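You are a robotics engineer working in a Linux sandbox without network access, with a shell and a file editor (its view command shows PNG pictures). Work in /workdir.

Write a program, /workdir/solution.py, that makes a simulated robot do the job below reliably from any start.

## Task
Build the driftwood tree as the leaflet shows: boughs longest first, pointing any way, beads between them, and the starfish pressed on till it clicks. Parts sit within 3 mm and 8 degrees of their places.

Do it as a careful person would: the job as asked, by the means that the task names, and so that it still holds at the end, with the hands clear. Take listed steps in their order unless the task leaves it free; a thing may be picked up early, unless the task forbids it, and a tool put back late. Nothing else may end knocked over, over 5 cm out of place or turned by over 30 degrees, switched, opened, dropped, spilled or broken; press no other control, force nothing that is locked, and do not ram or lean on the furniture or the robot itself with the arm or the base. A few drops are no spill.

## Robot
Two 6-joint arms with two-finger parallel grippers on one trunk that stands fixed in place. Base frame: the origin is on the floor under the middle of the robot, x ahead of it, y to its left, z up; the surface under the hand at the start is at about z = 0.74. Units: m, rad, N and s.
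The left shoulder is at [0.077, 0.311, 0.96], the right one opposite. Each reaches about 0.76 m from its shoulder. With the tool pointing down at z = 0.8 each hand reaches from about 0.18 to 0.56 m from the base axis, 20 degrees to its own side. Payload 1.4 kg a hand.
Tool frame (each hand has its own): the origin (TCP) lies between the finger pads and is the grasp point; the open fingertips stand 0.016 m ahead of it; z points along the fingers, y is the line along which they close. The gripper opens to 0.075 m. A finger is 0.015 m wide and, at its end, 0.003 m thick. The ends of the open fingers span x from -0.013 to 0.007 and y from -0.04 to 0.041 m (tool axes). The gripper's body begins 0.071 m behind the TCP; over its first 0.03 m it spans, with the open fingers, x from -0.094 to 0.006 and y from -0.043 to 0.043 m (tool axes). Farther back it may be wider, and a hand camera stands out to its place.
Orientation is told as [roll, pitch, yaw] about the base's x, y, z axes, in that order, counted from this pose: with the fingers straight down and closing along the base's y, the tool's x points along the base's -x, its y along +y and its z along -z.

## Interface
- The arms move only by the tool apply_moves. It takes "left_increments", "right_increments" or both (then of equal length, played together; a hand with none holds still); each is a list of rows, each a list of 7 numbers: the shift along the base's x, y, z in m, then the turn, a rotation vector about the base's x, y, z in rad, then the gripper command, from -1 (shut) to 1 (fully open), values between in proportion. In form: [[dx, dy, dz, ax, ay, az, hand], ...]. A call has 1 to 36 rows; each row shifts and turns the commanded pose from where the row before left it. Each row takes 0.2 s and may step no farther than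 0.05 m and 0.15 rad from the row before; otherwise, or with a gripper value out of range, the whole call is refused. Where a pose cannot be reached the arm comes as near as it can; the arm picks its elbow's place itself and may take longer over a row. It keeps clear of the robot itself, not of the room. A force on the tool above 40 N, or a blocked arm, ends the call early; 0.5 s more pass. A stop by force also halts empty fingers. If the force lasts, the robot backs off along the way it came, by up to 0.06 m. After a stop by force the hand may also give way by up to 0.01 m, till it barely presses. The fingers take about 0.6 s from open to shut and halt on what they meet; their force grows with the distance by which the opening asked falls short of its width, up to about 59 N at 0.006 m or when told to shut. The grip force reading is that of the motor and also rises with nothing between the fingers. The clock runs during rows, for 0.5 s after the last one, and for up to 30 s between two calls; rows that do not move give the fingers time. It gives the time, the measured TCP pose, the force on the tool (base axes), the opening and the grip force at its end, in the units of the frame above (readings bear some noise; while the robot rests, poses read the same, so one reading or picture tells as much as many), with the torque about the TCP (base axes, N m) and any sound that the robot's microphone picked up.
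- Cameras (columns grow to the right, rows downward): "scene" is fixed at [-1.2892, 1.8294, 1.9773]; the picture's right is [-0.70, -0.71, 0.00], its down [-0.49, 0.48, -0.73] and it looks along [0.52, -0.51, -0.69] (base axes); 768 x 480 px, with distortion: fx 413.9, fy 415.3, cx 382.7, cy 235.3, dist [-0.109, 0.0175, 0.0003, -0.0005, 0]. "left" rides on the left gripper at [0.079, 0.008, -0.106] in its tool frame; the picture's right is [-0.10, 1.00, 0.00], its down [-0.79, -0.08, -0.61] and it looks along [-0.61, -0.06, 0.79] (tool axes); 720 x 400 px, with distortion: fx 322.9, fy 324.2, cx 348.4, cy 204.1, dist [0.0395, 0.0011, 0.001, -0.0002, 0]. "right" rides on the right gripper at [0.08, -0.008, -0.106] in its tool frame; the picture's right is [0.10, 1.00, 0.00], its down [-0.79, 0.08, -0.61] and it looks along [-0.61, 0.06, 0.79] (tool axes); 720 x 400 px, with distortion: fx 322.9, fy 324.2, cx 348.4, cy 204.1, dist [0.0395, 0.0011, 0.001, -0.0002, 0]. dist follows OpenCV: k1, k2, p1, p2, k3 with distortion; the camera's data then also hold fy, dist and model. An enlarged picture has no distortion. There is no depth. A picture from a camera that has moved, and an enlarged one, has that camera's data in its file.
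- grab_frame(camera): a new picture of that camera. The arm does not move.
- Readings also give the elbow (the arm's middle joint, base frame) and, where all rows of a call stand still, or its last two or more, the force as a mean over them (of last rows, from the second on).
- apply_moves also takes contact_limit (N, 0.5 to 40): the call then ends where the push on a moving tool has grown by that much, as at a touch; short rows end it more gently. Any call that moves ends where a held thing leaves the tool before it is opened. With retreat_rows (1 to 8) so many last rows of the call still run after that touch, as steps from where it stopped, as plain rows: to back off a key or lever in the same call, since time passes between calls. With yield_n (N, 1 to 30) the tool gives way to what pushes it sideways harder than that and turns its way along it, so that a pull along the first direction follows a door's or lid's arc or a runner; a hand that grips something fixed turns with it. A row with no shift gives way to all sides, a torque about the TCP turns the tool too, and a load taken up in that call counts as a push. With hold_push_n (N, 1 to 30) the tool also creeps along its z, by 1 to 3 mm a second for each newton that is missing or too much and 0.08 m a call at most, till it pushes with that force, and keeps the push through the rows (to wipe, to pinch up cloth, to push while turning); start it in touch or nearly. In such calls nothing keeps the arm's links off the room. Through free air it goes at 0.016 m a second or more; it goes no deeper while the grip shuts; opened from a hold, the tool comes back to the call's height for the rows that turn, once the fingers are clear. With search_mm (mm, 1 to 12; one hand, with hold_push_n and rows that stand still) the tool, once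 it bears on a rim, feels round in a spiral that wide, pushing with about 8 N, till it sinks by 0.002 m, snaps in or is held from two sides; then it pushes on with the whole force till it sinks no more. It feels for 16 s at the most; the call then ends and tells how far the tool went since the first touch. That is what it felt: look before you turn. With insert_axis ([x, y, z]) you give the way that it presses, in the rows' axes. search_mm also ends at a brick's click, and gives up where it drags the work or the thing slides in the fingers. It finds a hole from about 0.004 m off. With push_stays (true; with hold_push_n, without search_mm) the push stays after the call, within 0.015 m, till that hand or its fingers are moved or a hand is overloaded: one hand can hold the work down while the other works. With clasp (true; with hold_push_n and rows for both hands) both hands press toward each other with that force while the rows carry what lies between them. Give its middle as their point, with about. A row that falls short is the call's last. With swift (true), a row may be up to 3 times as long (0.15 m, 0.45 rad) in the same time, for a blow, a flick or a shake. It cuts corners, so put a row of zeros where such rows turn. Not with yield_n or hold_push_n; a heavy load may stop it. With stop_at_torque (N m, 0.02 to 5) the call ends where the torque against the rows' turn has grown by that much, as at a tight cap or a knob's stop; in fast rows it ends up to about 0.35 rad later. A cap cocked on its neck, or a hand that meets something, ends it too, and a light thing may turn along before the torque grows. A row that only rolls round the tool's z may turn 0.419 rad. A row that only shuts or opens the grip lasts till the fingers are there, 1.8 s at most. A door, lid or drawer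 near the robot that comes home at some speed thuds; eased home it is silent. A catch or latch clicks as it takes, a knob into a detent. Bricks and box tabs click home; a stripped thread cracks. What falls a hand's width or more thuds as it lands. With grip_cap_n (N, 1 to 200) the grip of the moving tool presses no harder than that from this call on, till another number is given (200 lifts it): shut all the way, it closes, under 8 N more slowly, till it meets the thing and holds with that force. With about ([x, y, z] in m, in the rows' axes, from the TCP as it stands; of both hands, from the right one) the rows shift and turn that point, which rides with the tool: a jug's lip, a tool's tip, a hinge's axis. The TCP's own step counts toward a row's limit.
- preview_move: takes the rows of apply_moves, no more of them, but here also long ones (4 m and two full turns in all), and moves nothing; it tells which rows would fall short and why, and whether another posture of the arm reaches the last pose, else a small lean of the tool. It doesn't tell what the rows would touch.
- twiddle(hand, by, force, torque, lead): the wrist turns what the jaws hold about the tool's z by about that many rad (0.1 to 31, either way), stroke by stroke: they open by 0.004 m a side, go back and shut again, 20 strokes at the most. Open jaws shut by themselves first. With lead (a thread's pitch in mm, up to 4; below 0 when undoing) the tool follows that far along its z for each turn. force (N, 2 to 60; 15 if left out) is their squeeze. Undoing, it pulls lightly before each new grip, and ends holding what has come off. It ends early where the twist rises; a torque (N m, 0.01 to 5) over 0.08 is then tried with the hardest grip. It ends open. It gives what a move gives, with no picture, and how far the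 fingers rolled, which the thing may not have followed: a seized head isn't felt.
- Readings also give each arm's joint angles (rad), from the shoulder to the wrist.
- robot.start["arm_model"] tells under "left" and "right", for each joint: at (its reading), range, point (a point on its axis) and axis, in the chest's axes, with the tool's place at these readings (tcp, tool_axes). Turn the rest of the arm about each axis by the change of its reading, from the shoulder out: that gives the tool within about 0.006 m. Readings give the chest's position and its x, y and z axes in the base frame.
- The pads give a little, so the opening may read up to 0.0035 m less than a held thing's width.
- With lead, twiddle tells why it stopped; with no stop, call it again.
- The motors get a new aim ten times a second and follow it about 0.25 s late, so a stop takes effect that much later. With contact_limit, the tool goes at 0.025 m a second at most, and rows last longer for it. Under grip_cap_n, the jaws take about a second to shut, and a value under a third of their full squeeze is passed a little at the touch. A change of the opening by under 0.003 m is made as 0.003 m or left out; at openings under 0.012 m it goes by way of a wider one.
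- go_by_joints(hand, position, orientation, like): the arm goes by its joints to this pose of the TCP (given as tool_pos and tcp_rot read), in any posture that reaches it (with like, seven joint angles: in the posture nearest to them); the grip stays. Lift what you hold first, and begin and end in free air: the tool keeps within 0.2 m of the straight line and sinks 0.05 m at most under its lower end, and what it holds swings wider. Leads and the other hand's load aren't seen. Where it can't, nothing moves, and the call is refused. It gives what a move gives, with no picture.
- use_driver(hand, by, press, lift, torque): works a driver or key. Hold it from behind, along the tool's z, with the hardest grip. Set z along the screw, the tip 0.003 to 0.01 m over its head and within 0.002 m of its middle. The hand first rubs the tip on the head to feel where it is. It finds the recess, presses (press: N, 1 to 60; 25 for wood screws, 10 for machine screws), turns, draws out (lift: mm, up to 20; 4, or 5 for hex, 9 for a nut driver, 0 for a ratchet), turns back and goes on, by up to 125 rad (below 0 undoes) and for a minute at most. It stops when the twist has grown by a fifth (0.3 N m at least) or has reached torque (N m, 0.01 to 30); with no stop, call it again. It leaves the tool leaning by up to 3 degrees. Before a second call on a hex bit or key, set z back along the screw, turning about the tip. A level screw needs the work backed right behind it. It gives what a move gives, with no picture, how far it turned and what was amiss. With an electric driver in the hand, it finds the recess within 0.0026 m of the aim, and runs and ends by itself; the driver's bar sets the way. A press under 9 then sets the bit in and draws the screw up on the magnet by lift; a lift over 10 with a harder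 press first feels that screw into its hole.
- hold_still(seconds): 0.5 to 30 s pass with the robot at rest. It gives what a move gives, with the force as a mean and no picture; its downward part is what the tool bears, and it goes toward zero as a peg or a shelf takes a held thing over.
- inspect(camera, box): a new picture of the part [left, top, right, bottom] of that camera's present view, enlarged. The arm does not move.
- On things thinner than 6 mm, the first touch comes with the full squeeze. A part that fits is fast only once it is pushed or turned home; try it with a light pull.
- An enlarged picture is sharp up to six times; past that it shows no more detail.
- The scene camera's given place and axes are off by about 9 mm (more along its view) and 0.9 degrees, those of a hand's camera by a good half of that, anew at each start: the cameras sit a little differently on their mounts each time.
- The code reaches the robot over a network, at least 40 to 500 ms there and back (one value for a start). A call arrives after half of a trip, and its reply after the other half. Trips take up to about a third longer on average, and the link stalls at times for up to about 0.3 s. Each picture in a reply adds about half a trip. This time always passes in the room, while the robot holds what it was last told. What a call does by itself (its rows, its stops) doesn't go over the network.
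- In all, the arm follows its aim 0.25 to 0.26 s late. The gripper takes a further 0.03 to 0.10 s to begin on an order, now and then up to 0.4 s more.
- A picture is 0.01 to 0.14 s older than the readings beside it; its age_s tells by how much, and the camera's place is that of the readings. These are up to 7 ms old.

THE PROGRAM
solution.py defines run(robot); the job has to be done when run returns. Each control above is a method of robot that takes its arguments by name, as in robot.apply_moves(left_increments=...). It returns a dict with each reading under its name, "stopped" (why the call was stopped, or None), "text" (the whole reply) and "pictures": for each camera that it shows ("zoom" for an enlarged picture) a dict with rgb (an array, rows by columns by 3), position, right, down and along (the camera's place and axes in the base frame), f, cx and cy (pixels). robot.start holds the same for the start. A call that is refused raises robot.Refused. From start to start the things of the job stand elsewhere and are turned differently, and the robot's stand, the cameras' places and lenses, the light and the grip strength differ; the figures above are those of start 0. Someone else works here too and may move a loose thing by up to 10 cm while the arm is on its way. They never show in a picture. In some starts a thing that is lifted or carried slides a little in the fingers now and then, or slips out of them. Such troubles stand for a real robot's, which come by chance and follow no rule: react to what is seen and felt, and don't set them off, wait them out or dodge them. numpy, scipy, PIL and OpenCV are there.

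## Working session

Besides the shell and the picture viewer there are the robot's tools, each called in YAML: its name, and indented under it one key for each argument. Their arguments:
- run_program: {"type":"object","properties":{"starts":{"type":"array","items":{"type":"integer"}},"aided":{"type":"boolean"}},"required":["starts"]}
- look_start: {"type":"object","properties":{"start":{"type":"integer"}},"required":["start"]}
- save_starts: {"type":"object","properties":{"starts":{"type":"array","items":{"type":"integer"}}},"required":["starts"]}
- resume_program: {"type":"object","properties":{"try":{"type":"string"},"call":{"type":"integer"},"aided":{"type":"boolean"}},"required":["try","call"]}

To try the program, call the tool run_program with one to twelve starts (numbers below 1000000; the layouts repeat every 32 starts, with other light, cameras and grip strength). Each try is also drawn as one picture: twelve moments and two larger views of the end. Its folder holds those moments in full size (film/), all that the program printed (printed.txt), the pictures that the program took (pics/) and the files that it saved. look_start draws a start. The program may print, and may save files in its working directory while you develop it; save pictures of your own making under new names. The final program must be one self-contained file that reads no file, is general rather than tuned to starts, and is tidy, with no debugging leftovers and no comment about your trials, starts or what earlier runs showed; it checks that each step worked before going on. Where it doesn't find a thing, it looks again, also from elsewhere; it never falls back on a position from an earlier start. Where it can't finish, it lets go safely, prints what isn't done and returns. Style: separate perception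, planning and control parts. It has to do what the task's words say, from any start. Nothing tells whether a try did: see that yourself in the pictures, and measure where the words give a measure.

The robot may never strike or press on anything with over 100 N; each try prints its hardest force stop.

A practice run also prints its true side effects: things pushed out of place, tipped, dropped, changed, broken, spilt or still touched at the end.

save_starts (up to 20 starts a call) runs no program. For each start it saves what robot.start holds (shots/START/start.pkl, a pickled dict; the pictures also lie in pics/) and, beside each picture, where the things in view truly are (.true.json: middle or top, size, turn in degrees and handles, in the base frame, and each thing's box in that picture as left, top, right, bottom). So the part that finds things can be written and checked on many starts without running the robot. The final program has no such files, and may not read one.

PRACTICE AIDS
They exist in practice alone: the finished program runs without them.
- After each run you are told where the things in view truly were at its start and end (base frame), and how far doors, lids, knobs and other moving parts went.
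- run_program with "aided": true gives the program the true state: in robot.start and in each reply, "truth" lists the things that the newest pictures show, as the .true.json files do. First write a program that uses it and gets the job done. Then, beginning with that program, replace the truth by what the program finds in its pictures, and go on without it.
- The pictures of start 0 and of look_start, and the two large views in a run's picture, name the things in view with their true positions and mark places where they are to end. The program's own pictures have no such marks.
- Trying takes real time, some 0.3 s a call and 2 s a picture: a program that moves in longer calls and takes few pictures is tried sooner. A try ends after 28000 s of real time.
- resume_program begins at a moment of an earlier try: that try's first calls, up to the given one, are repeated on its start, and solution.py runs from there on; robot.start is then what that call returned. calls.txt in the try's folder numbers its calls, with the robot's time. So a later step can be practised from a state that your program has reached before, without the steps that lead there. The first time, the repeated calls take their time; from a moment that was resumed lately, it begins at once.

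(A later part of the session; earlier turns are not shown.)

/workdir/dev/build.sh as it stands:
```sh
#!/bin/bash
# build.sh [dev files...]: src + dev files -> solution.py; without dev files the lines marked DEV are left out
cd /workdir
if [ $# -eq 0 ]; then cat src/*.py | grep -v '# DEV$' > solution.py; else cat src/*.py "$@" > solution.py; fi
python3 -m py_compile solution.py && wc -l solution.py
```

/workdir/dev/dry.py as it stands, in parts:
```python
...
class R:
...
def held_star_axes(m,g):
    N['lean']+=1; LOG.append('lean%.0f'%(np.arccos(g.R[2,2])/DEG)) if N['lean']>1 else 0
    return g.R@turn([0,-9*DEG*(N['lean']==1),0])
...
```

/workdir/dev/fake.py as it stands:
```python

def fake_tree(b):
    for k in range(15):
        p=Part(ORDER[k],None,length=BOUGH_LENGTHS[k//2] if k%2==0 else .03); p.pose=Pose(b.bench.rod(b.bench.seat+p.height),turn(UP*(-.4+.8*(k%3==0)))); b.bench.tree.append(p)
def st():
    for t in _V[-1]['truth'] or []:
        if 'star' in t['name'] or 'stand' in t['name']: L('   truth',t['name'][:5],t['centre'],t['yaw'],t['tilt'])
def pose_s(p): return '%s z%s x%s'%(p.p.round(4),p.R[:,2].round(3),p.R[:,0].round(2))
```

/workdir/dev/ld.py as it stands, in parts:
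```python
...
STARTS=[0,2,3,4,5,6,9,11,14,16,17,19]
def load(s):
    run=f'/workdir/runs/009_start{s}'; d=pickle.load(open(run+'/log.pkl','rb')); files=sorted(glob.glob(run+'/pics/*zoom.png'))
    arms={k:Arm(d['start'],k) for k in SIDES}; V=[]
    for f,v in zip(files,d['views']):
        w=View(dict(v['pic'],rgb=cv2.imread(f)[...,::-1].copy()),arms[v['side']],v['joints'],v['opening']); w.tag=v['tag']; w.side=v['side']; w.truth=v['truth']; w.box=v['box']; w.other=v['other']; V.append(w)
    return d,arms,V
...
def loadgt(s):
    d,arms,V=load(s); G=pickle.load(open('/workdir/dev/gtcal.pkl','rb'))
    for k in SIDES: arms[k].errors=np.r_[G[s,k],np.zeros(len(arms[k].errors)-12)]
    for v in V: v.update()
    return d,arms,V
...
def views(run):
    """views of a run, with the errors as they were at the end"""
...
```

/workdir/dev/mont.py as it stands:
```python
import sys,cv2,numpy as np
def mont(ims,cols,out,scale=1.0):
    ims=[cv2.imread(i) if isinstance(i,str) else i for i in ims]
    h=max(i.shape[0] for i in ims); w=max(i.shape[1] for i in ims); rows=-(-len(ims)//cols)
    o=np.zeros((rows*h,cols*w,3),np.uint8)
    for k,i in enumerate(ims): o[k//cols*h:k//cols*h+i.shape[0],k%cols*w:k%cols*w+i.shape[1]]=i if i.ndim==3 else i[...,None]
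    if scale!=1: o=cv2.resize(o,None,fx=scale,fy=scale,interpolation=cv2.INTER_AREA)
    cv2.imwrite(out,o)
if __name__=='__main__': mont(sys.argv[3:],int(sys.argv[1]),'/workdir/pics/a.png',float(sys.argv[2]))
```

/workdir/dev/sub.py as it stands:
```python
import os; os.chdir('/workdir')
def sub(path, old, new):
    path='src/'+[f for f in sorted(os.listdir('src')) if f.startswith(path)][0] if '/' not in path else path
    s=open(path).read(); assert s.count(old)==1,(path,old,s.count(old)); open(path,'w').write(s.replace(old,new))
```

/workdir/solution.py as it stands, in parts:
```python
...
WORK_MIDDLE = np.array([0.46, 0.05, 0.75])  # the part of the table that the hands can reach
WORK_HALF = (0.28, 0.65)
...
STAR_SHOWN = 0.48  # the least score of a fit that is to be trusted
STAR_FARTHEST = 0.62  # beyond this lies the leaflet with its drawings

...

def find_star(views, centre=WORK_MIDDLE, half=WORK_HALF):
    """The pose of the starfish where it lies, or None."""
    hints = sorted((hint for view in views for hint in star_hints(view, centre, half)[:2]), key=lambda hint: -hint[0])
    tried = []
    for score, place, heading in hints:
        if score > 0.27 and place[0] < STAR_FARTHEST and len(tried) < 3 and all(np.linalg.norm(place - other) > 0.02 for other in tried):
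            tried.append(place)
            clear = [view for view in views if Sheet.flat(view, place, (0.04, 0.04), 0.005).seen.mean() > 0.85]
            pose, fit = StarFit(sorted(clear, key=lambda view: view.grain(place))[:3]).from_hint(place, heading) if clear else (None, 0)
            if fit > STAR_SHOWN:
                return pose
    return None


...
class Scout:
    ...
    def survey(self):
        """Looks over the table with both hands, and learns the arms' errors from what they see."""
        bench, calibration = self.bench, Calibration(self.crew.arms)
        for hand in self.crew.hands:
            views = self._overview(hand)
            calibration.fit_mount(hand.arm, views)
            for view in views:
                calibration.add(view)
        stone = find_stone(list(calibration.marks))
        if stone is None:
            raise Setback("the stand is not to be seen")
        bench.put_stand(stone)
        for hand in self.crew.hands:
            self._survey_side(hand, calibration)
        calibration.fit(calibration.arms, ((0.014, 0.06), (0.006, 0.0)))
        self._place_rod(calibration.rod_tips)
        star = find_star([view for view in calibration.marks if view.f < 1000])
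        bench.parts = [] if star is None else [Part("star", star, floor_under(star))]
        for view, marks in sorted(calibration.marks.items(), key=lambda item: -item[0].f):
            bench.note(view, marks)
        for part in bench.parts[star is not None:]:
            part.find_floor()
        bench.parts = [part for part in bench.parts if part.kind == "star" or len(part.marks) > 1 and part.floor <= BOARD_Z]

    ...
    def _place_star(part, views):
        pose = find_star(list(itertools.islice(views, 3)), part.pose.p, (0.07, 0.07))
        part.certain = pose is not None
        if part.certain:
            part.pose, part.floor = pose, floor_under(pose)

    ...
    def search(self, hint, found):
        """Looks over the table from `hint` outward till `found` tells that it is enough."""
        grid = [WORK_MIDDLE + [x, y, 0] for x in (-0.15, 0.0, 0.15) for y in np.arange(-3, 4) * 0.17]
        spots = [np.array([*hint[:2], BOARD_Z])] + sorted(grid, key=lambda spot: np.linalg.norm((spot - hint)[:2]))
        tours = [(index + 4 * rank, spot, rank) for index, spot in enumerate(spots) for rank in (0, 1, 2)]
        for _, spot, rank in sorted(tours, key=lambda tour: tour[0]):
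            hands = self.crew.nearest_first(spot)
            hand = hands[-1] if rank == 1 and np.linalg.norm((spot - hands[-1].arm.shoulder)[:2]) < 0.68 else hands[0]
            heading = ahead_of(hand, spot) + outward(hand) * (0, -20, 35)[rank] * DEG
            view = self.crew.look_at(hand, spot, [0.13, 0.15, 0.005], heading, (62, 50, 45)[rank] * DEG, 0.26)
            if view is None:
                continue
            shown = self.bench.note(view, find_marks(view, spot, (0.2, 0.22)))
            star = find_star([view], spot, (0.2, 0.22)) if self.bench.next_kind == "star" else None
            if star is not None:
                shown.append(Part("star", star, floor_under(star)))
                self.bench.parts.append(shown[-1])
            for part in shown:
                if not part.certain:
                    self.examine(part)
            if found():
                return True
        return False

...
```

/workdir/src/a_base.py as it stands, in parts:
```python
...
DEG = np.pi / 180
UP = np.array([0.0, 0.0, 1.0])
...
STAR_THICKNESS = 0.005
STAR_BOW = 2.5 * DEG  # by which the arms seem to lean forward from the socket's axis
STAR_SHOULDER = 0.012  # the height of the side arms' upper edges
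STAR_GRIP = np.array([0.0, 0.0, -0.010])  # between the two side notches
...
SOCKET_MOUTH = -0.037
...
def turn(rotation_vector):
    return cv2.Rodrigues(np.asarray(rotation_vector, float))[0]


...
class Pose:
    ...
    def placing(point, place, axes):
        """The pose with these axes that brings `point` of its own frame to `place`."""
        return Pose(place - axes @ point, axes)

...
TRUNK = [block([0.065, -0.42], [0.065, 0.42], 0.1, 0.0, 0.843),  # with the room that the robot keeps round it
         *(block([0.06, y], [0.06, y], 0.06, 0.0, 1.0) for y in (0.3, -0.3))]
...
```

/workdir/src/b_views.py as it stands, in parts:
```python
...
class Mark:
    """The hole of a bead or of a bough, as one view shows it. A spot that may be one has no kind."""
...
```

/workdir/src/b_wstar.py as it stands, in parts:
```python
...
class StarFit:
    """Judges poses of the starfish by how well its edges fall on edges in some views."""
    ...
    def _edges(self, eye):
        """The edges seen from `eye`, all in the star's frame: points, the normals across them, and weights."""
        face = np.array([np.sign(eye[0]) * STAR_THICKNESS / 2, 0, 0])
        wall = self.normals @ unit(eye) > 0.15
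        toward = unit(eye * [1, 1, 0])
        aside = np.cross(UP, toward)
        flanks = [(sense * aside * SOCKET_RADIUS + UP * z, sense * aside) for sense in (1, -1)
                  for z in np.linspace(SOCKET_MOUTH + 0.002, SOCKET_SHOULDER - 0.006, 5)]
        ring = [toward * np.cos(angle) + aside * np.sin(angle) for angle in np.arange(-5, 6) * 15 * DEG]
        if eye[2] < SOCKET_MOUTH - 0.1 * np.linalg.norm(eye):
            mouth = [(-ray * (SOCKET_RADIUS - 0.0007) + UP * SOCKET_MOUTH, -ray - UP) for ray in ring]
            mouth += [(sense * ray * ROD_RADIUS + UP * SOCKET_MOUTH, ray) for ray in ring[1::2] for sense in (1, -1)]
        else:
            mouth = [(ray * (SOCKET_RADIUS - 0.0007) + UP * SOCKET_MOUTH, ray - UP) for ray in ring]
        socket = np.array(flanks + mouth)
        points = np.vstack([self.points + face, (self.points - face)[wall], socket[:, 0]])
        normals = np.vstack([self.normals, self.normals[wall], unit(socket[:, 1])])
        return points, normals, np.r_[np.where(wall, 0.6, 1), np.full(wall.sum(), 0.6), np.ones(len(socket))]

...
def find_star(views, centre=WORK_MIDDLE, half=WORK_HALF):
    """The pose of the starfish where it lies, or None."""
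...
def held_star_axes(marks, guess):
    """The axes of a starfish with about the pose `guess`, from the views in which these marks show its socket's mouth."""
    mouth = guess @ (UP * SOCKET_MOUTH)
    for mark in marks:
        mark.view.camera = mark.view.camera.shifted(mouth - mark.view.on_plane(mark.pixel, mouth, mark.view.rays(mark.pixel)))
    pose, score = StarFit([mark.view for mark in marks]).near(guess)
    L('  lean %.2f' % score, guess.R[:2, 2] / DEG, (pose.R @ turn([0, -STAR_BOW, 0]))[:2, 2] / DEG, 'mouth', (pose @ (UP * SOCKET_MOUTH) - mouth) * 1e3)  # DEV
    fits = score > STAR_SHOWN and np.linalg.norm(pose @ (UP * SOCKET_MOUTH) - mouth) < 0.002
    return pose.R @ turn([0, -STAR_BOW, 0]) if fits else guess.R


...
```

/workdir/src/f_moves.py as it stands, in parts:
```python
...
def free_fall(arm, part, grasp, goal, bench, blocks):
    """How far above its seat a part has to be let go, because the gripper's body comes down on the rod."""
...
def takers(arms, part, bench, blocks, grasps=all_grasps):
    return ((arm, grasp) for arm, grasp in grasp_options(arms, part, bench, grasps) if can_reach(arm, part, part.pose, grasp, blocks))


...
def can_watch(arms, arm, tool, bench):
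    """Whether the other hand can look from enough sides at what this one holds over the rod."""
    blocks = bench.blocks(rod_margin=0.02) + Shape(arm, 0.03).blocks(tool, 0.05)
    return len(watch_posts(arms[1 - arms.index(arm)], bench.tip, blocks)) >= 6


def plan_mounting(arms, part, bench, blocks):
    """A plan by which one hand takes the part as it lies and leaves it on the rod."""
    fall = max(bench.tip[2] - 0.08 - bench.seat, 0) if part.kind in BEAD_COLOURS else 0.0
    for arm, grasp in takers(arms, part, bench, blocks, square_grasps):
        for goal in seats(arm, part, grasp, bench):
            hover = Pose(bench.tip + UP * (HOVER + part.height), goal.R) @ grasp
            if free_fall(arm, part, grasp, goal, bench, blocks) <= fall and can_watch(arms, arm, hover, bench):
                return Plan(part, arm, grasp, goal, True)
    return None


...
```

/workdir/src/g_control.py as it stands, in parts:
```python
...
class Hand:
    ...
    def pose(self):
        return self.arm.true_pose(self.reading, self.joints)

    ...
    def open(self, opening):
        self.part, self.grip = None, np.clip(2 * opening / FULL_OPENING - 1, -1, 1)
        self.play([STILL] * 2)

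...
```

```bash
cd /workdir; cat > /tmp/ed.py <<'EOF'
exec(open('/workdir/dev/sub.py').read())
sub('a_','''STAR_BOW = 2.5 * DEG  # by which the arms seem to lean forward from the socket's axis
''','''STAR_EDGES = (0.0, 0.003)  # between these two depths along x lies the rounded rim that shows as its outline
''')
sub('b_wstar','''        face = np.array([np.sign(eye[0]) * STAR_THICKNESS / 2, 0, 0])
''','''        far, near = np.outer(STAR_EDGES, [1, 0, 0])[::1 if eye[0] > 0 else -1]
''')
sub('b_wstar','[self.points + face, (self.points - face)[wall],','[self.points + near, (self.points + far)[wall],')
sub('b_wstar','(pose.R @ turn([0, -STAR_BOW, 0]))[:2, 2]','pose.R[:2, 2]')
sub('b_wstar','return pose.R @ turn([0, -STAR_BOW, 0]) if fits','return pose.R if fits')
sub('f_','''            if free_fall(arm, part, grasp, goal, bench, blocks) <= fall and can_watch(arms, arm, hover, bench):
''','''            is_clear = all(free_fall(arm, part, grasp, Pose(goal.p, goal.R @ turn([0, lean, 0])), bench, blocks) <= fall for lean in leans)
            if is_clear and can_watch(arms, arm, hover, bench):
''')
sub('f_','''    for arm, grasp in takers(arms, part, bench, blocks, square_grasps):
''','''    leans = (0.0, 4 * DEG) if part.kind == "star" else (0.0,)  # the starfish may have to be righted
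    for arm, grasp in takers(arms, part, bench, blocks, square_grasps):
''')
EOF
python3 /tmp/ed.py
cat > dev/t47.py <<'EOF'
exec(open('/workdir/dev/ld.py').read())
def L(*a): print(*a)
D=pickle.load(open('/workdir/dev/tilt.pkl','rb'))
for r,a,b,mouth,yaw,tilt,lean in D[::2]:
    g=Pose.placing(UP*SOCKET_MOUTH,mouth,turn(UP*(yaw+90)*DEG))
    if g.R[0,0]>0: g=Pose(g.p,g.R@turn(UP*np.pi))
    print(r[-2:],(lean/DEG).round(1),end=''); held_star_axes([Mark(v,v.dots[0][0],'x') for v in(a,b)],g)
def L(*a): pass
for s in STARTS:
    d,arms,V=loadgt(s); t=[t for v in V for t in v.truth if 'star' in t['name']][0]
    p=find_star([v for v in V if v.f<1000])
    print(s,t['tilt'],None if p is None else ((p.p-t['centre'])*1e3).round(),p and 'dip %.1f'%(-np.arcsin(p.R[2,2])/DEG),end=' | ')
EOF
export OMP_NUM_THREADS=1; python3 dev/t47.py > /tmp/d0.txt 2>&1 & python3 dev/dry.py "[11,12,1,7,15,3,6,9]"; wait; cat /tmp/d0.txt
```

```text
11 OK 34 33s (relay star@15 ROT) lean5
12 OK 34 27s (relay star@15) lean0
1 OK 34 29s lean5
7 OK 34 29s lean5
15 OK 34 27s lean5
3 OK 34 29s (relay star@15) lean3
6 OK 34 26s lean3
9 OK 34 31s lean3
t0 [-1.  -3.8]  lean 0.60 [0. 0.] [-1.8241 -1.7465] mouth [0.216  0.4375 0.3003]
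t2 [13.   1.7]  lean 0.64 [0. 0.] [10.668  -0.1934] mouth [0.0837 0.2877 0.1271]
t2 [14.   1.3]  lean 0.64 [0. 0.] [11.0907  0.579 ] mouth [0.1024 0.1971 0.1406]
38 [5.4 1.8]  lean 0.66 [0. 0.] [ 3.1789 -0.3622] mouth [0.2246 0.9508 0.2718]
48 [ 9.3 -2.1]  lean 0.62 [0. 0.] [ 8.4349 -2.5709] mouth [ 0.049   0.1864 -0.1183]
48 [10.4 -3.7]  lean 0.62 [0. 0.] [ 8.0174 -3.644 ] mouth [0.3288 0.2552 0.0368]
48 [ 8.3 -1.8]  lean 0.60 [0. 0.] [ 4.8555 -1.948 ] mouth [0.521  0.6546 0.1901]
48 [10.2 -2.2]  lean 0.61 [0. 0.] [ 8.4675 -2.0352] mouth [0.3708 0.601  0.2623]
48 [10.5 -2.3]  lean 0.62 [0. 0.] [ 8.5704 -3.9965] mouth [0.3999 0.9594 0.3166]
48 [ 9.9 -1.2]  lean 0.61 [0. 0.] [ 6.9279 -2.8723] mouth [0.2963 0.4296 0.0675]
51 [ 4.5 -0.2]  lean 0.63 [0. 0.] [ 3.2189 -0.2419] mouth [0.1286 0.5425 0.1265]
0 105 [-4. -1. -3.] dip 13.5 | 2 104 [-1.  2. -2.] dip 12.8 | 3 104 [-2.  0. -2.] dip 13.0 | 4 92 [ 0. -1. -0.] dip 0.9 | 5 104 [ 2. -0. -1.] dip 12.1 | 6 91 [-1. -2.  0.] dip -5.7 | 9 104 [-3. -2. -0.] dip 12.1 | 11 114 None None | 14 108 [-2.  3. -2.] dip 16.0 | 16 89 [-2. -2.  1.] dip -2.0 | 17 90 [ 2. -1. -4.] dip -4.9 | 19 87 [ 0. -1. -2.] dip -5.1 | 
```

```bash
cd /workdir; cat > dev/t48.py <<'EOF'
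exec(open('/workdir/dev/ld.py').read())
def L(*a): pass
_fh=StarFit.from_hint
def fh(s,*a):
    r=_fh(s,*a); O.append('%.2f'%r[1]); return r
StarFit.from_hint=fh
def test(name,V):
    global O,STAR_EDGES
    t=[t for v in V for t in v.truth or [] if 'star' in t['name']]
    if not t: return
    t=t[0]; o=[]
    for STAR_EDGES in ((-.0025,.0025),(0,.003)):
        O=[]; p=find_star([v for v in V if v.f<1000]); o.append((O,None if p is None else ((p.p-t['centre'])*1e3).round().tolist(),p and round(-np.arcsin(p.R[2,2])/DEG)))
    print(name,t['tilt'],*o)
test(11,loadgt(11)[2])
for r in sorted(glob.glob('/workdir/runs/03[03]_*')): test(r[-8:],[v for v in views(r) if v.call<=66])
EOF
python3 dev/t48.py
```

```text
11 114 (['0.46', '0.32', '0.28'], None, None) (['0.46', '0.33', '0.28'], None, None)
0_start0 105 (['0.55'], [-8.0, 0.0, 2.0], 22) (['0.56'], [-7.0, 1.0, 1.0], 22)
0_start2 104 (['0.57'], [3.0, 3.0, 2.0], 12) (['0.59'], [3.0, 3.0, 1.0], 14)
0_start9 104 (['0.59'], [2.0, 0.0, -1.0], 14) (['0.61'], [2.0, 0.0, -2.0], 15)
_start38 91 (['0.62'], [3.0, -1.0, 2.0], -1) (['0.63'], [3.0, -1.0, 2.0], 0)
_start43 114 (['0.49'], [-8.0, -3.0, -1.0], 24) (['0.50'], [-8.0, -3.0, -2.0], 24)
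_start48 89 (['0.59'], [-10.0, 0.0, 3.0], -5) (['0.59'], [-10.0, 0.0, 3.0], -5)
_start51 87 (['0.58'], [-17.0, -7.0, 3.0], -4) (['0.60'], [-17.0, -7.0, 3.0], -5)
_start74 104 (['0.64'], [6.0, -7.0, 2.0], 8) (['0.65'], [6.0, -7.0, 2.0], 9)
3_start9 104 (['0.58'], [1.0, -1.0, 1.0], 13) (['0.61'], [1.0, -2.0, 1.0], 13)
```

```bash
cd /workdir; cat > /tmp/ed.py <<'EOF'
exec(open('/workdir/dev/sub.py').read())
sub('b_wstar','''STAR_FARTHEST =''','''STAR_GLIMPSED = 0.41  # and of one that is worth a closer look
STAR_FARTHEST =''')
sub('b_wstar','def find_star(views, centre=WORK_MIDDLE, half=WORK_HALF):','def find_star(views, least, centre=WORK_MIDDLE, half=WORK_HALF):')
sub('b_wstar','''    tried = []
''','''    tried, best = [], None
''')
sub('b_wstar','''                return pose
    return None
''','''                return pose
            if fit > least:
                best, least = pose, fit
    return best
''')
sub('h_','if view.f < 1000])','if view.f < 1000], STAR_GLIMPSED)')
sub('h_','find_star(list(itertools.islice(views, 3)), part','find_star(list(itertools.islice(views, 3)), STAR_SHOWN, part')
sub('h_','find_star([view], spot','find_star([view], STAR_GLIMPSED, spot')
EOF
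python3 /tmp/ed.py; grep -n "find_star(" src/*.py | cut -c1-150; dev/build.sh dev/fake.py dev/log.py; cp solution.py dev/sol_036.py
```

```text
src/b_wstar.py:120:def find_star(views, least, centre=WORK_MIDDLE, half=WORK_HALF):
src/h_scout.py:37:        star = find_star([view for view in calibration.marks if view.f < 1000], STAR_GLIMPSED)
src/h_scout.py:98:        pose = find_star(list(itertools.islice(views, 3)), STAR_SHOWN, part.pose.p, (0.07, 0.07))
src/h_scout.py:124:            star = find_star([view], STAR_GLIMPSED, spot, (0.2, 0.22)) if self.bench.next_kind == "star" else None
2226 solution.py
```

run_program:
  starts: [38,43,74,48,33,36,67,40]
  aided: true

```text
start 38: the program ran to its end; ended at 1675 s after 623 calls; force stops 0; side effects: none; picture: runs/036_start38/film.png
truly, at the start (base frame, m): driftwood bough middle [0.517, -0.191, 0.755], turned 4.0 degrees; teal glass bead middle [0.497, 0.297, 0.754], turned -93.0 degrees; driftwood bough middle [0.51, 0.47, 0.755], turned -5.0 degrees; teal glass bead middle [0.44, -0.136, 0.754], turned -88.0 degrees; driftwood bough middle [0.532, 0.353, 0.755], turned -2.0 degrees; teal glass bead middle [0.418, 0.417, 0.754], turned -93.0 degrees; driftwood bough middle [0.549, -0.074, 0.755], turned 4.0 degrees; green glass bead middle [0.428, -0.079, 0.754], turned -88.0 degrees; driftwood bough middle [0.56, -0.131, 0.755], turned 0.0 degrees; green glass bead middle [0.411, 0.359, 0.754], turned -93.0 degrees; driftwood bough middle [0.563, 0.41, 0.755], turned -2.0 degrees; white glass bead middle [0.473, 0.414, 0.754], turned -93.0 degrees; driftwood bough middle [0.572, -0.015, 0.755], turned 4.0 degrees; white glass bead middle [0.421, 0.285, 0.754], turned 5.0 degrees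; driftwood bough middle [0.574, 0.293, 0.755], turned -5.0 degrees; starfish topper middle [0.383, -0.03, 0.751], turned 22.0 degrees
truly, at the end (base frame, m): driftwood bough middle [0.508, 0.146, 0.777], turned 46.0 degrees; teal glass bead middle [0.507, 0.145, 0.816], turned -112.0 degrees; driftwood bough middle [0.507, 0.144, 0.803], turned -18.0 degrees; driftwood bough middle [0.508, 0.144, 0.829], turned -19.0 degrees; teal glass bead middle [0.507, 0.145, 0.79], turned -131.0 degrees; driftwood bough middle [0.508, 0.145, 0.854], turned -21.0 degrees; driftwood bough middle [0.508, 0.145, 0.88], turned -19.0 degrees; green glass bead middle [0.508, 0.145, 0.867], turned -123.0 degrees; driftwood bough middle [0.508, 0.144, 0.906], turned -18.0 degrees; white glass bead middle [0.508, 0.145, 0.945], turned -131.0 degrees; driftwood bough middle [0.508, 0.145, 0.932], turned -17.0 degrees; white glass bead middle [0.508, 0.145, 0.919], turned -1.0 degrees; driftwood bough middle [0.508, 0.145, 0.958], turned -20.0 degrees; starfish topper middle [0.508, 0.144, 1.003], turned 70.0 degrees; left driftwood board middle [0.506, 0.383, 0.744], turned -93.0 degrees; stone tree stand middle [0.508, 0.145, 0.862], turned -90.0 degrees
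With 4 parts on the rod: the bough is not where it was.
The tree is built, and the starfish has clicked home.

start 43: the program ran to its end; ended at 2257 s after 738 calls; force stops 0; side effects: none; picture: runs/036_start43/film.png
truly, at the start (base frame, m): driftwood bough middle [0.418, -0.136, 0.755], turned 2.0 degrees; teal glass bead middle [0.41, 0.355, 0.754], turned -92.0 degrees; driftwood bough middle [0.42, 0.528, 0.755], turned -4.0 degrees; teal glass bead middle [0.343, -0.079, 0.754], turned -90.0 degrees; driftwood bough middle [0.443, 0.412, 0.755], turned -1.0 degrees; teal glass bead middle [0.328, 0.473, 0.754], turned -92.0 degrees; driftwood bough middle [0.454, -0.021, 0.755], turned 2.0 degrees; green glass bead middle [0.352, -0.032, 0.754], turned -69.0 degrees; driftwood bough middle [0.463, -0.079, 0.755], turned -2.0 degrees; green glass bead middle [0.322, 0.416, 0.754], turned -92.0 degrees; driftwood bough middle [0.473, 0.469, 0.755], turned -1.0 degrees; white glass bead middle [0.383, 0.472, 0.754], turned -92.0 degrees; driftwood bough middle [0.48, 0.037, 0.755], turned 2.0 degrees; white glass bead middle [0.345, 0.357, 0.754], turned -92.0 degrees; driftwood bough middle [0.486, 0.352, 0.755], turned -4.0 degrees; starfish topper middle [0.378, 0.073, 0.753], turned -161.0 degrees
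truly, at the end (base frame, m): driftwood bough middle [0.409, 0.195, 0.777], turned -15.0 degrees; teal glass bead middle [0.408, 0.195, 0.816], turned -118.0 degrees; driftwood bough middle [0.408, 0.194, 0.803], turned -17.0 degrees; teal glass bead middle [0.408, 0.195, 0.79], turned -51.0 degrees; driftwood bough middle [0.409, 0.195, 0.829], turned -19.0 degrees; teal glass bead middle [0.407, 0.195, 0.841], turned -138.0 degrees; driftwood bough middle [0.408, 0.194, 0.854], turned -21.0 degrees; green glass bead middle [0.408, 0.195, 0.867], turned -39.0 degrees; driftwood bough middle [0.408, 0.195, 0.88], turned -21.0 degrees; green glass bead middle [0.408, 0.195, 0.893], turned -147.0 degrees; driftwood bough middle [0.408, 0.194, 0.906], turned -17.0 degrees; white glass bead middle [0.408, 0.195, 0.919], turned -132.0 degrees; driftwood bough middle [0.408, 0.195, 0.932], turned -14.0 degrees; white glass bead middle [0.408, 0.195, 0.945], turned -115.0 degrees; driftwood bough middle [0.408, 0.194, 0.958], turned -15.0 degrees; starfish topper middle [0.232, 0.047, 0.748], turned 97.0 degrees
With 11 parts on the rod: the fingers have no good grip on the white.
With 15 parts on the rod: the star has slipped out of the left hand.
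With 15 parts on the rod: the right arm was stopped: out of reach.
With 15 parts on the rod: the right arm was stopped: out of reach.
With 15 parts on the rod: the right arm was stopped: out of reach.
With 15 parts on the rod: the right arm was stopped: out of reach.
With 15 parts on the rod: the star is not where it was.
With 15 parts on the rod: the left arm was stopped: out of reach.
With 15 parts on the rod: the right arm was stopped: out of reach.
With 15 parts on the rod: the right arm was stopped: out of reach.
With 15 parts on the rod: the left arm was stopped: out of reach.
Not done: star, pressing the starfish home.

start 74: the program ran to its end; ended at 2266 s after 778 calls; force stops 0; side effects: none; picture: runs/036_start74/film.png
truly, at the start (base frame, m): driftwood bough middle [0.531, -0.202, 0.755], turned 4.0 degrees; teal glass bead middle [0.514, 0.305, 0.754], turned -89.0 degrees; driftwood bough middle [0.517, 0.479, 0.755], turned -1.0 degrees; teal glass bead middle [0.454, -0.147, 0.754], turned -88.0 degrees; driftwood bough middle [0.545, 0.364, 0.755], turned 2.0 degrees; teal glass bead middle [0.427, 0.42, 0.754], turned -89.0 degrees; driftwood bough middle [0.563, -0.085, 0.755], turned 4.0 degrees; green glass bead middle [0.442, -0.089, 0.754], turned -88.0 degrees; driftwood bough middle [0.574, -0.142, 0.755], turned 0.0 degrees; green glass bead middle [0.424, 0.362, 0.754], turned -89.0 degrees; driftwood bough middle [0.572, 0.422, 0.755], turned 2.0 degrees; white glass bead middle [0.482, 0.421, 0.754], turned -89.0 degrees; driftwood bough middle [0.587, -0.026, 0.755], turned 4.0 degrees; white glass bead middle [0.449, 0.305, 0.754], turned -89.0 degrees; driftwood bough middle [0.591, 0.306, 0.755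], turned -1.0 degrees; starfish topper middle [0.431, -0.029, 0.756], turned 25.0 degrees
truly, at the end (base frame, m): driftwood bough middle [0.508, 0.145, 0.777], turned 46.0 degrees; driftwood bough middle [0.508, 0.144, 0.803], turned -18.0 degrees; driftwood bough middle [0.508, 0.145, 0.829], turned -20.0 degrees; teal glass bead middle [0.508, 0.145, 0.79], turned -130.0 degrees; driftwood bough middle [0.508, 0.145, 0.854], turned -22.0 degrees; driftwood bough middle [0.508, 0.145, 0.88], turned -17.0 degrees; green glass bead middle [0.508, 0.145, 0.867], turned -119.0 degrees; driftwood bough middle [0.508, 0.145, 0.906], turned -18.0 degrees; white glass bead middle [0.508, 0.145, 0.919], turned -129.0 degrees; driftwood bough middle [0.509, 0.145, 0.932], turned -16.0 degrees; white glass bead middle [0.508, 0.145, 0.945], turned -109.0 degrees; driftwood bough middle [0.508, 0.144, 0.958], turned -17.0 degrees; starfish topper middle [0.509, 0.144, 1.005], turned 150.0 degrees; left driftwood board middle [0.518, 0.392, 0.744], turned -89.0 degrees; stone tree stand middle [0.508, 0.145, 0.862], turned -90.0 degrees
With 11 parts on the rod: the white is not where it was.
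With 16 parts on the rod: the starfish has not clicked home.
With 16 parts on the rod: the starfish has not clicked home.
With 16 parts on the rod: the starfish has not clicked home.
With 16 parts on the rod: the starfish has not clicked home.
With 16 parts on the rod: the starfish has not clicked home.
With 16 parts on the rod: the starfish has not clicked home.
With 16 parts on the rod: the starfish has not clicked home.
With 16 parts on the rod: the starfish has not clicked home.
With 16 parts on the rod: the starfish has not clicked home.
With 16 parts on the rod: the starfish has not clicked home.
Not done: pressing the starfish home.

start 48: the program ran to its end; ended at 1910 s after 731 calls; force stops 0; side effects: none; picture: runs/036_start48/film.png
truly, at the start (base frame, m): driftwood bough middle [0.53, -0.199, 0.755], turned 3.0 degrees; teal glass bead middle [0.51, 0.318, 0.754], turned -95.0 degrees; driftwood bough middle [0.53, 0.491, 0.755], turned -7.0 degrees; teal glass bead middle [0.47, -0.147, 0.754], turned -120.0 degrees; driftwood bough middle [0.547, 0.373, 0.755], turned -4.0 degrees; teal glass bead middle [0.436, 0.441, 0.754], turned -95.0 degrees; driftwood bough middle [0.565, -0.083, 0.755], turned 3.0 degrees; green glass bead middle [0.444, -0.084, 0.754], turned -89.0 degrees; driftwood bough middle [0.575, -0.141, 0.755], turned -1.0 degrees; green glass bead middle [0.427, 0.384, 0.754], turned -95.0 degrees; driftwood bough middle [0.58, 0.429, 0.755], turned -4.0 degrees; white glass bead middle [0.49, 0.436, 0.754], turned -95.0 degrees; driftwood bough middle [0.59, -0.025, 0.755], turned 3.0 degrees; white glass bead middle [0.446, 0.324, 0.754], turned -95.0 degrees; driftwood bough middle [0.595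, 0.297, 0.755], turned 98.0 degrees; starfish topper middle [0.399, -0.036, 0.752], turned 50.0 degrees
truly, at the end (base frame, m): driftwood bough middle [0.507, 0.145, 0.777], turned 46.0 degrees; teal glass bead middle [0.508, 0.145, 0.816], turned -136.0 degrees; driftwood bough middle [0.508, 0.144, 0.803], turned -19.0 degrees; teal glass bead middle [0.508, 0.145, 0.841], turned -86.0 degrees; driftwood bough middle [0.508, 0.145, 0.829], turned -21.0 degrees; teal glass bead middle [0.508, 0.145, 0.79], turned -134.0 degrees; driftwood bough middle [0.508, 0.145, 0.854], turned -23.0 degrees; green glass bead middle [0.508, 0.146, 0.893], turned -43.0 degrees; driftwood bough middle [0.508, 0.145, 0.88], turned 157.0 degrees; green glass bead middle [0.508, 0.145, 0.867], turned -131.0 degrees; driftwood bough middle [0.508, 0.145, 0.906], turned -18.0 degrees; white glass bead middle [0.508, 0.145, 0.945], turned -132.0 degrees; driftwood bough middle [0.508, 0.145, 0.932], turned -21.0 degrees; white glass bead middle [0.508, 0.145, 0.919], turned -119.0 degrees; driftwood bough middle [0.508, 0.146, 0.958], turned 163.0 degrees; starfish topper middle [0.508, 0.144, 1.003], turned 84.0 degrees
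With 16 parts on the rod: the starfish has not clicked home.
With 16 parts on the rod: the starfish has not clicked home.
With 16 parts on the rod: the starfish has not clicked home.
With 16 parts on the rod: the starfish has not clicked home.
With 16 parts on the rod: the starfish has not clicked home.
With 16 parts on the rod: the starfish has not clicked home.
The tree is built, and the starfish has clicked home.

start 33: the program ran to its end; ended at 1887 s after 724 calls; force stops 0; side effects: none; picture: runs/036_start33/film.png
truly, at the start (base frame, m): driftwood bough middle [0.484, -0.268, 0.755], turned 0.0 degrees; teal glass bead middle [0.456, 0.223, 0.754], turned -87.0 degrees; driftwood bough middle [0.453, 0.396, 0.755], turned 1.0 degrees; teal glass bead middle [0.411, -0.208, 0.754], turned -92.0 degrees; driftwood bough middle [0.485, 0.282, 0.755], turned 4.0 degrees; teal glass bead middle [0.365, 0.335, 0.754], turned -87.0 degrees; driftwood bough middle [0.523, -0.154, 0.755], turned 0.0 degrees; green glass bead middle [0.403, -0.15, 0.754], turned -92.0 degrees; driftwood bough middle [0.531, -0.211, 0.755], turned -4.0 degrees; green glass bead middle [0.364, 0.277, 0.754], turned -87.0 degrees; driftwood bough middle [0.51, 0.341, 0.755], turned 4.0 degrees; white glass bead middle [0.42, 0.337, 0.754], turned -87.0 degrees; driftwood bough middle [0.551, -0.097, 0.755], turned 0.0 degrees; white glass bead middle [0.391, 0.22, 0.754], turned -87.0 degrees; driftwood bough middle [0.533, 0.226, 0.755], turned 1.0 degrees; starfish topper middle [0.39, -0.091, 0.756], turned 174.0 degrees
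truly, at the end (base frame, m): driftwood bough middle [0.458, 0.046, 0.777], turned 45.0 degrees; teal glass bead middle [0.457, 0.045, 0.816], turned -107.0 degrees; driftwood bough middle [0.457, 0.045, 0.803], turned -32.0 degrees; teal glass bead middle [0.458, 0.046, 0.841], turned -67.0 degrees; driftwood bough middle [0.457, 0.045, 0.829], turned -35.0 degrees; teal glass bead middle [0.458, 0.045, 0.79], turned -128.0 degrees; driftwood bough middle [0.458, 0.045, 0.854], turned 39.0 degrees; green glass bead middle [0.458, 0.045, 0.893], turned -83.0 degrees; driftwood bough middle [0.458, 0.046, 0.88], turned 31.0 degrees; green glass bead middle [0.457, 0.045, 0.867], turned -118.0 degrees; driftwood bough middle [0.458, 0.045, 0.906], turned -44.0 degrees; white glass bead middle [0.458, 0.045, 0.945], turned -138.0 degrees; driftwood bough middle [0.458, 0.045, 0.932], turned 34.0 degrees; white glass bead middle [0.458, 0.045, 0.919], turned -116.0 degrees; driftwood bough middle [0.458, 0.045, 0.958], turned -42.0 degrees; starfish topper middle [0.458, 0.045, 1.003], turned 158.0 degrees
With 16 parts on the rod: the starfish has not clicked home.
With 16 parts on the rod: the starfish has not clicked home.
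With 16 parts on the rod: the starfish has not clicked home.
With 16 parts on the rod: the starfish has not clicked home.
With 16 parts on the rod: the starfish has not clicked home.
With 16 parts on the rod: the starfish has not clicked home.
The tree is built, and the starfish has clicked home.

start 36: the program ran to its end; ended at 1852 s after 630 calls; force stops 0; side effects: none; picture: runs/036_start36/film.png
truly, at the start (base frame, m): driftwood bough middle [0.481, -0.242, 0.755], turned -4.0 degrees; teal glass bead middle [0.443, 0.245, 0.754], turned -117.0 degrees; driftwood bough middle [0.469, 0.421, 0.755], turned -4.0 degrees; teal glass bead middle [0.405, -0.183, 0.754], turned 31.0 degrees; driftwood bough middle [0.492, 0.305, 0.755], turned -1.0 degrees; teal glass bead middle [0.365, 0.36, 0.754], turned -136.0 degrees; driftwood bough middle [0.529, -0.132, 0.755], turned -4.0 degrees; green glass bead middle [0.409, -0.118, 0.754], turned -96.0 degrees; driftwood bough middle [0.532, -0.19, 0.755], turned -8.0 degrees; green glass bead middle [0.371, 0.309, 0.754], turned -92.0 degrees; driftwood bough middle [0.522, 0.362, 0.755], turned -1.0 degrees; white glass bead middle [0.432, 0.365, 0.754], turned -92.0 degrees; driftwood bough middle [0.562, -0.077, 0.755], turned -4.0 degrees; white glass bead middle [0.393, 0.251, 0.754], turned -92.0 degrees; driftwood bough middle [0.535, 0.245, 0.755], turned -4.0 degrees; starfish topper middle [0.364, -0.046, 0.751], turned 98.0 degrees
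truly, at the end (base frame, m): driftwood bough middle [0.457, 0.095, 0.777], turned 48.0 degrees; teal glass bead middle [0.458, 0.095, 0.841], turned -138.0 degrees; driftwood bough middle [0.458, 0.094, 0.803], turned -26.0 degrees; teal glass bead middle [0.458, 0.095, 0.79], turned 44.0 degrees; driftwood bough middle [0.458, 0.095, 0.829], turned -28.0 degrees; teal glass bead middle [0.458, 0.095, 0.816], turned -180.0 degrees; driftwood bough middle [0.458, 0.095, 0.854], turned 42.0 degrees; green glass bead middle [0.458, 0.096, 0.867], turned -73.0 degrees; driftwood bough middle [0.457, 0.095, 0.88], turned 48.0 degrees; green glass bead middle [0.457, 0.095, 0.893], turned -122.0 degrees; driftwood bough middle [0.458, 0.095, 0.906], turned -26.0 degrees; white glass bead middle [0.458, 0.095, 0.945], turned -132.0 degrees; driftwood bough middle [0.458, 0.095, 0.932], turned -24.0 degrees; white glass bead middle [0.458, 0.096, 0.919], turned -110.0 degrees; driftwood bough middle [0.458, 0.094, 0.958], turned -25.0 degrees; starfish topper middle [0.458, 0.094, 1.003], turned 70.0 degrees
With 16 parts on the rod: the starfish has not clicked home.
The tree is built, and the starfish has clicked home.

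start 67: the program ran to its end; ended at 2031 s after 763 calls; force stops 0; side effects: none; picture: runs/036_start67/film.png
truly, at the start (base frame, m): driftwood bough middle [0.498, -0.188, 0.755], turned 3.0 degrees; teal glass bead middle [0.432, 0.313, 0.754], turned -111.0 degrees; driftwood bough middle [0.499, 0.474, 0.755], turned -23.0 degrees; teal glass bead middle [0.423, -0.131, 0.754], turned -89.0 degrees; driftwood bough middle [0.483, 0.356, 0.755], turned -20.0 degrees; teal glass bead middle [0.394, 0.452, 0.754], turned -111.0 degrees; driftwood bough middle [0.533, -0.072, 0.755], turned 3.0 degrees; green glass bead middle [0.412, -0.073, 0.754], turned -89.0 degrees; driftwood bough middle [0.543, -0.129, 0.755], turned -1.0 degrees; green glass bead middle [0.37, 0.399, 0.754], turned -111.0 degrees; driftwood bough middle [0.529, 0.4, 0.755], turned -20.0 degrees; white glass bead middle [0.445, 0.432, 0.754], turned -111.0 degrees; driftwood bough middle [0.558, -0.013, 0.755], turned 3.0 degrees; white glass bead middle [0.371, 0.336, 0.754], turned -111.0 degrees; driftwood bough middle [0.504, 0.285, 0.755], turned -23.0 degrees; starfish topper middle [0.357, 0.01, 0.748], turned -165.0 degrees
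truly, at the end (base frame, m): driftwood bough middle [0.457, 0.146, 0.777], turned 52.0 degrees; teal glass bead middle [0.458, 0.145, 0.816], turned -134.0 degrees; driftwood bough middle [0.458, 0.145, 0.803], turned -21.0 degrees; teal glass bead middle [0.459, 0.145, 0.841], turned -60.0 degrees; driftwood bough middle [0.459, 0.145, 0.829], turned -23.0 degrees; teal glass bead middle [0.458, 0.144, 0.79], turned -158.0 degrees; green glass bead middle [0.458, 0.145, 0.893], turned -64.0 degrees; green glass bead middle [0.458, 0.145, 0.867], turned -150.0 degrees; driftwood bough middle [0.458, 0.144, 0.906], turned -22.0 degrees; white glass bead middle [0.458, 0.144, 0.945], turned -151.0 degrees; driftwood bough middle [0.459, 0.145, 0.932], turned -20.0 degrees; white glass bead middle [0.458, 0.145, 0.919], turned -138.0 degrees; driftwood bough middle [0.458, 0.145, 0.958], turned -19.0 degrees; starfish topper middle [0.459, 0.144, 1.005], turned 153.0 degrees; left driftwood board middle [0.468, 0.393, 0.744], turned -111.0 degrees; stone tree stand middle [0.458, 0.145, 0.862], turned -90.0 degrees
With 15 parts on the rod: the fingers have no good grip on the star.
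With 16 parts on the rod: the starfish has not clicked home.
With 16 parts on the rod: the starfish has not clicked home.
With 16 parts on the rod: the starfish has not clicked home.
With 16 parts on the rod: the starfish has not clicked home.
With 16 parts on the rod: the starfish has not clicked home.
With 16 parts on the rod: the starfish has not clicked home.
With 16 parts on the rod: the starfish has not clicked home.
With 16 parts on the rod: the starfish has not clicked home.
With 16 parts on the rod: the starfish has not clicked home.
With 16 parts on the rod: the starfish has not clicked home.
Not done: pressing the starfish home.

start 40: the program ran to its end; ended at 1778 s after 656 calls; force stops 0; side effects: none; picture: runs/036_start40/film.png
truly, at the start (base frame, m): driftwood bough middle [0.468, -0.297, 0.755], turned 1.0 degrees; teal glass bead middle [0.436, 0.223, 0.754], turned -94.0 degrees; driftwood bough middle [0.454, 0.396, 0.755], turned -6.0 degrees; teal glass bead middle [0.394, -0.239, 0.754], turned -91.0 degrees; driftwood bough middle [0.472, 0.279, 0.755], turned -3.0 degrees; teal glass bead middle [0.36, 0.345, 0.754], turned -94.0 degrees; driftwood bough middle [0.506, -0.182, 0.755], turned 1.0 degrees; green glass bead middle [0.385, -0.18, 0.754], turned -91.0 degrees; driftwood bough middle [0.514, -0.24, 0.755], turned -3.0 degrees; green glass bead middle [0.351, 0.287, 0.754], turned -94.0 degrees; driftwood bough middle [0.504, 0.334, 0.755], turned -3.0 degrees; white glass bead middle [0.414, 0.341, 0.754], turned -94.0 degrees; driftwood bough middle [0.533, -0.124, 0.755], turned 1.0 degrees; white glass bead middle [0.371, 0.228, 0.754], turned -94.0 degrees; driftwood bough middle [0.512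, 0.217, 0.755], turned -6.0 degrees; starfish topper middle [0.446, -0.106, 0.756], turned 109.0 degrees
truly, at the end (base frame, m): driftwood bough middle [0.457, 0.045, 0.777], turned 43.0 degrees; teal glass bead middle [0.458, 0.045, 0.841], turned -110.0 degrees; driftwood bough middle [0.458, 0.045, 0.803], turned -32.0 degrees; teal glass bead middle [0.457, 0.045, 0.79], turned -61.0 degrees; driftwood bough middle [0.458, 0.045, 0.829], turned -35.0 degrees; teal glass bead middle [0.458, 0.046, 0.816], turned -141.0 degrees; driftwood bough middle [0.458, 0.045, 0.854], turned 38.0 degrees; driftwood bough middle [0.458, 0.045, 0.88], turned 41.0 degrees; green glass bead middle [0.458, 0.046, 0.893], turned -126.0 degrees; driftwood bough middle [0.458, 0.044, 0.906], turned -33.0 degrees; white glass bead middle [0.458, 0.045, 0.945], turned -139.0 degrees; driftwood bough middle [0.458, 0.046, 0.932], turned 42.0 degrees; white glass bead middle [0.457, 0.045, 0.919], turned -113.0 degrees; driftwood bough middle [0.458, 0.045, 0.958], turned -33.0 degrees; starfish topper middle [0.459, 0.045, 1.003], turned 151.0 degrees; left driftwood board middle [0.447, 0.309, 0.744], turned -94.0 degrees
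With 16 parts on the rod: the starfish has not clicked home.
With 16 parts on the rod: the starfish has not clicked home.
With 16 parts on the rod: the starfish has not clicked home.
With 16 parts on the rod: the starfish has not clicked home.
With 16 parts on the rod: the starfish has not clicked home.
The tree is built, and the starfish has clicked home.
```

```bash
cd /workdir; for r in 74 36 38; do echo == $r; grep "_bear_down\|\] press\|lean" runs/036_start$r/log.txt | head -22 | sed 's/_bear_down\/press\/press_star\/step//; s/(left hand): the arm was blocked.*/BLOCKED/; s/(right hand): the arm was blocked.*/BLOCKED/; s/  */ /g; s/, / /g' | cut -c1-170; done
```

```text
== 74
[568] lean 0.64 [0.1246 0.0652] [0.4503 3.4494] mouth [-0.4385 0.4027 -0.2111]
[572] lean 0.61 [0.4604 3.4843] [0.5112 2.0893] mouth [0.1257 0.3344 0.0526]
[584] mv r 4 d [ -3.4 -2.6 -36.2] p [0.5195 0.1569 1.0281] F [-0.5 -1.2 4.1] w 0.0264 0.0
[585] mv r 4 d [ -5.9 -5.4 -35.5] p [0.5192 0.1567 1.0262] F [-0.1 0.8 7.3] w 0.0264 0.3
[586] mv r 4 d [ -7.6 -6.8 -34.6] p [0.5192 0.1574 1.0351] F [-0.3 -1.7 -0.2] w 0.0264 0.0 stopped in row 4 BLOCKED
[586] press (3 6 9 12 15 18 22 26 30) True False
[591] mv r 4 d [ -5.2 -4. -48. ] p [0.5175 0.1545 1.0277] F [-0.1 0.6 4.4] w 0.0264 0.0
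[592] mv r 4 d [-20.8 -17.4 -90.9] p [0.5164 0.1559 1.0331] F [-0.4 0.2 0.2] w 0.0264 0.1 stopped in row 4 BLOCKED
[592] press (4 12 21 30) True False
[605] mv r 4 d [ -3.4 -2.6 -36.1] p [0.5185 0.155 1.0279] F [-1.4 -0.9 3.5] w 0.0262 0.2
[606] mv r 4 d [ -4.7 -5. -35.3] p [0.5191 0.1554 1.0263] F [-1.2 -0.1 7.1] w 0.0264 0.0
[607] mv r 4 d [ -7.5 -7.2 -34.4] p [0.517 0.158 1.0371] F [-0.1 1.1 -0.4] w 0.0264 0.1 stopped in row 4 BLOCKED
[607] press (3 6 9 12 15 18 22 26 30) True False
[612] mv r 4 d [ -5.3 -4.2 -48. ] p [0.5198 0.1543 1.0275] F [-0.8 0.0 4.3] w 0.0262 0.1
[613] mv r 4 d [-21.9 -17.1 -91. ] p [0.5186 0.1568 1.0338] F [-1.5 -0.4 -0.8] w 0.0264 0.1 stopped in row 4 BLOCKED
[613] press (4 12 21 30) True False
[625] mv r 4 d [ -3.5 -2.7 -36. ] p [0.5178 0.1554 1.028] F [0.3 0.1 3.2] w 0.0264 0.0
[626] mv r 4 d [ -5.3 -5. -35.3] p [0.5178 0.1556 1.0253] F [-3.2 -2.2 6.9] w 0.0264 0.0
[627] mv r 4 d [ -7.5 -7. -34.2] p [0.5171 0.1575 1.0345] F [0.3 0.3 -0.4] w 0.0264 0.1 stopped in row 4 BLOCKED
[627] press (3 6 9 12 15 18 22 26 30) True False
[632] mv r 4 d [ -5.2 -4. -47.9] p [0.5184 0.1544 1.0275] F [0.1 -0.7 3.8] w 0.0262 0.1
[633] mv r 4 d [-21.3 -17.5 -90.7] p [0.5165 0.1572 1.0365] F [-0.1 -0.3 -0.1] w 0.0264 0.1 stopped in row 4 BLOCKED
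== 36
[574] lean 0.66 [-0.2418 0.196 ] [ 2.4729 -1.45 ] mouth [0.0297 0.5322 0.0691]
[579] lean 0.65 [ 3.1527 -1.9467] [ 3.4152 -1.3927] mouth [-0.0289 -0.0061 0.0456]
[592] mv l 4 d [ -3.8 2.7 -29.3] p [0.4624 0.0861 1.0407] F [-0.6 0.0 3.5] w 0.0261 0.1
[593] mv l 4 d [ -5.6 4.3 -28.8] p [0.4626 0.0862 1.0392] F [-0.5 -0.4 6.1] w 0.0261 0.1
[594] mv l 4 d [ -7.9 5.6 -27.9] p [0.4623 0.0868 1.0366] F [0.2 0.6 8.7] w 0.0261 0.1
[595] mv l 4 d [ -9.4 6.2 -26.8] p [0.4627 0.0873 1.0345] F [-1.4 0.6 13.0] w 0.0261 0.2
[596] mv l 4 d [-11.7 6.9 -25.6] p [0.4637 0.0869 1.05] F [-0.6 0.1 -0.7] w 0.0261 0.0 stopped in row 4 BLOCKED
[596] press (3 6 9 12 15 18 22 26 30) True False
[601] mv l 4 d [ -5.2 3.7 -39.1] p [0.4654 0.0859 1.0404] F [-1.5 0.8 3.8] w 0.0261 0.1
[602] mv l 4 d [-22.2 14. -74.1] p [0.4663 0.0863 1.0488] F [-0.1 -0.8 0.1] w 0.0261 0.1 stopped in row 4 BLOCKED
[602] press (4 12 21 30) True False
[615] mv l 4 d [ -3.6 2.6 -29.1] p [0.4662 0.0892 1.041] F [-0.5 0.1 3.1] w 0.0261 0.0
[616] mv l 4 d [ -7.2 3.6 -28.6] p [0.4642 0.0889 1.039] F [1.0 0.8 5.9] w 0.0261 0.2
[617] mv l 4 d [ -6.9 5.2 -27.6] p [0.4645 0.0889 1.0366] F [0.3 -0.2 9.0] w 0.0261 0.7
[618] mv l 4 d [ -9.2 6.5 -26.5] p [0.4665 0.0902 1.0516] F [0.2 -0.4 0.1] w 0.0261 0.1 stopped in row 4 BLOCKED
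[618] press (3 6 9 12 15 18 22 26 30) True False
[623] mv l 4 d [ -5.3 3.9 -38.7] p [0.4638 0.0887 1.0407] F [0.1 0.6 3.7] w 0.0261 0.1
[624] mv l 4 d [-21.2 13.8 -73.1] p [0.4619 0.0895 1.0338] F [0.9 0.3 11.5] w 0.0261 0.6
[625] mv l 4 d [-37.4 25.2 -70.8] p [0.4638 0.0903 1.0419] F [-3.0 1.4 2.1] w 0.0261 0.0 heard: snap stopped in row 4 BLOCKED
[625] press (4 12 21 30) True True
== 38
[596] lean 0.64 [0.1855 0.0578] [0.8777 0.5949] mouth [0.1785 0.6403 0.2072]
[601] lean 0.63 [0.5833 0.3986] [0.9355 1.0678] mouth [-0.1404 -0.2038 -0.0773]
[613] mv l 4 d [ -7.6 2.8 -30.6] p [0.545 0.1397 0.9987] F [-2.5 0.4 3.4] w 0.0262 0.1
[614] mv l 4 d [-10.1 4.4 -29.6] p [0.5478 0.1408 1.0054] F [-0.3 -0.7 -0.3] w 0.0262 0.1 stopped in row 4 BLOCKED
[614] press (3 6 9 12 15 18 22 26 30) True False
[618] mv l 4 d [-10.7 3.9 -40.7] p [0.5446 0.1411 0.9985] F [-0.2 0.5 4.6] w 0.0262 0.0
[619] mv l 4 d [-33.4 12. -74.8] p [0.5457 0.1421 1.0033] F [0.6 0.4 -0.4] w 0.0262 0.1 heard: snap stopped in row 4 BLOCKED
[619] press (4 12 21 30) True True
```

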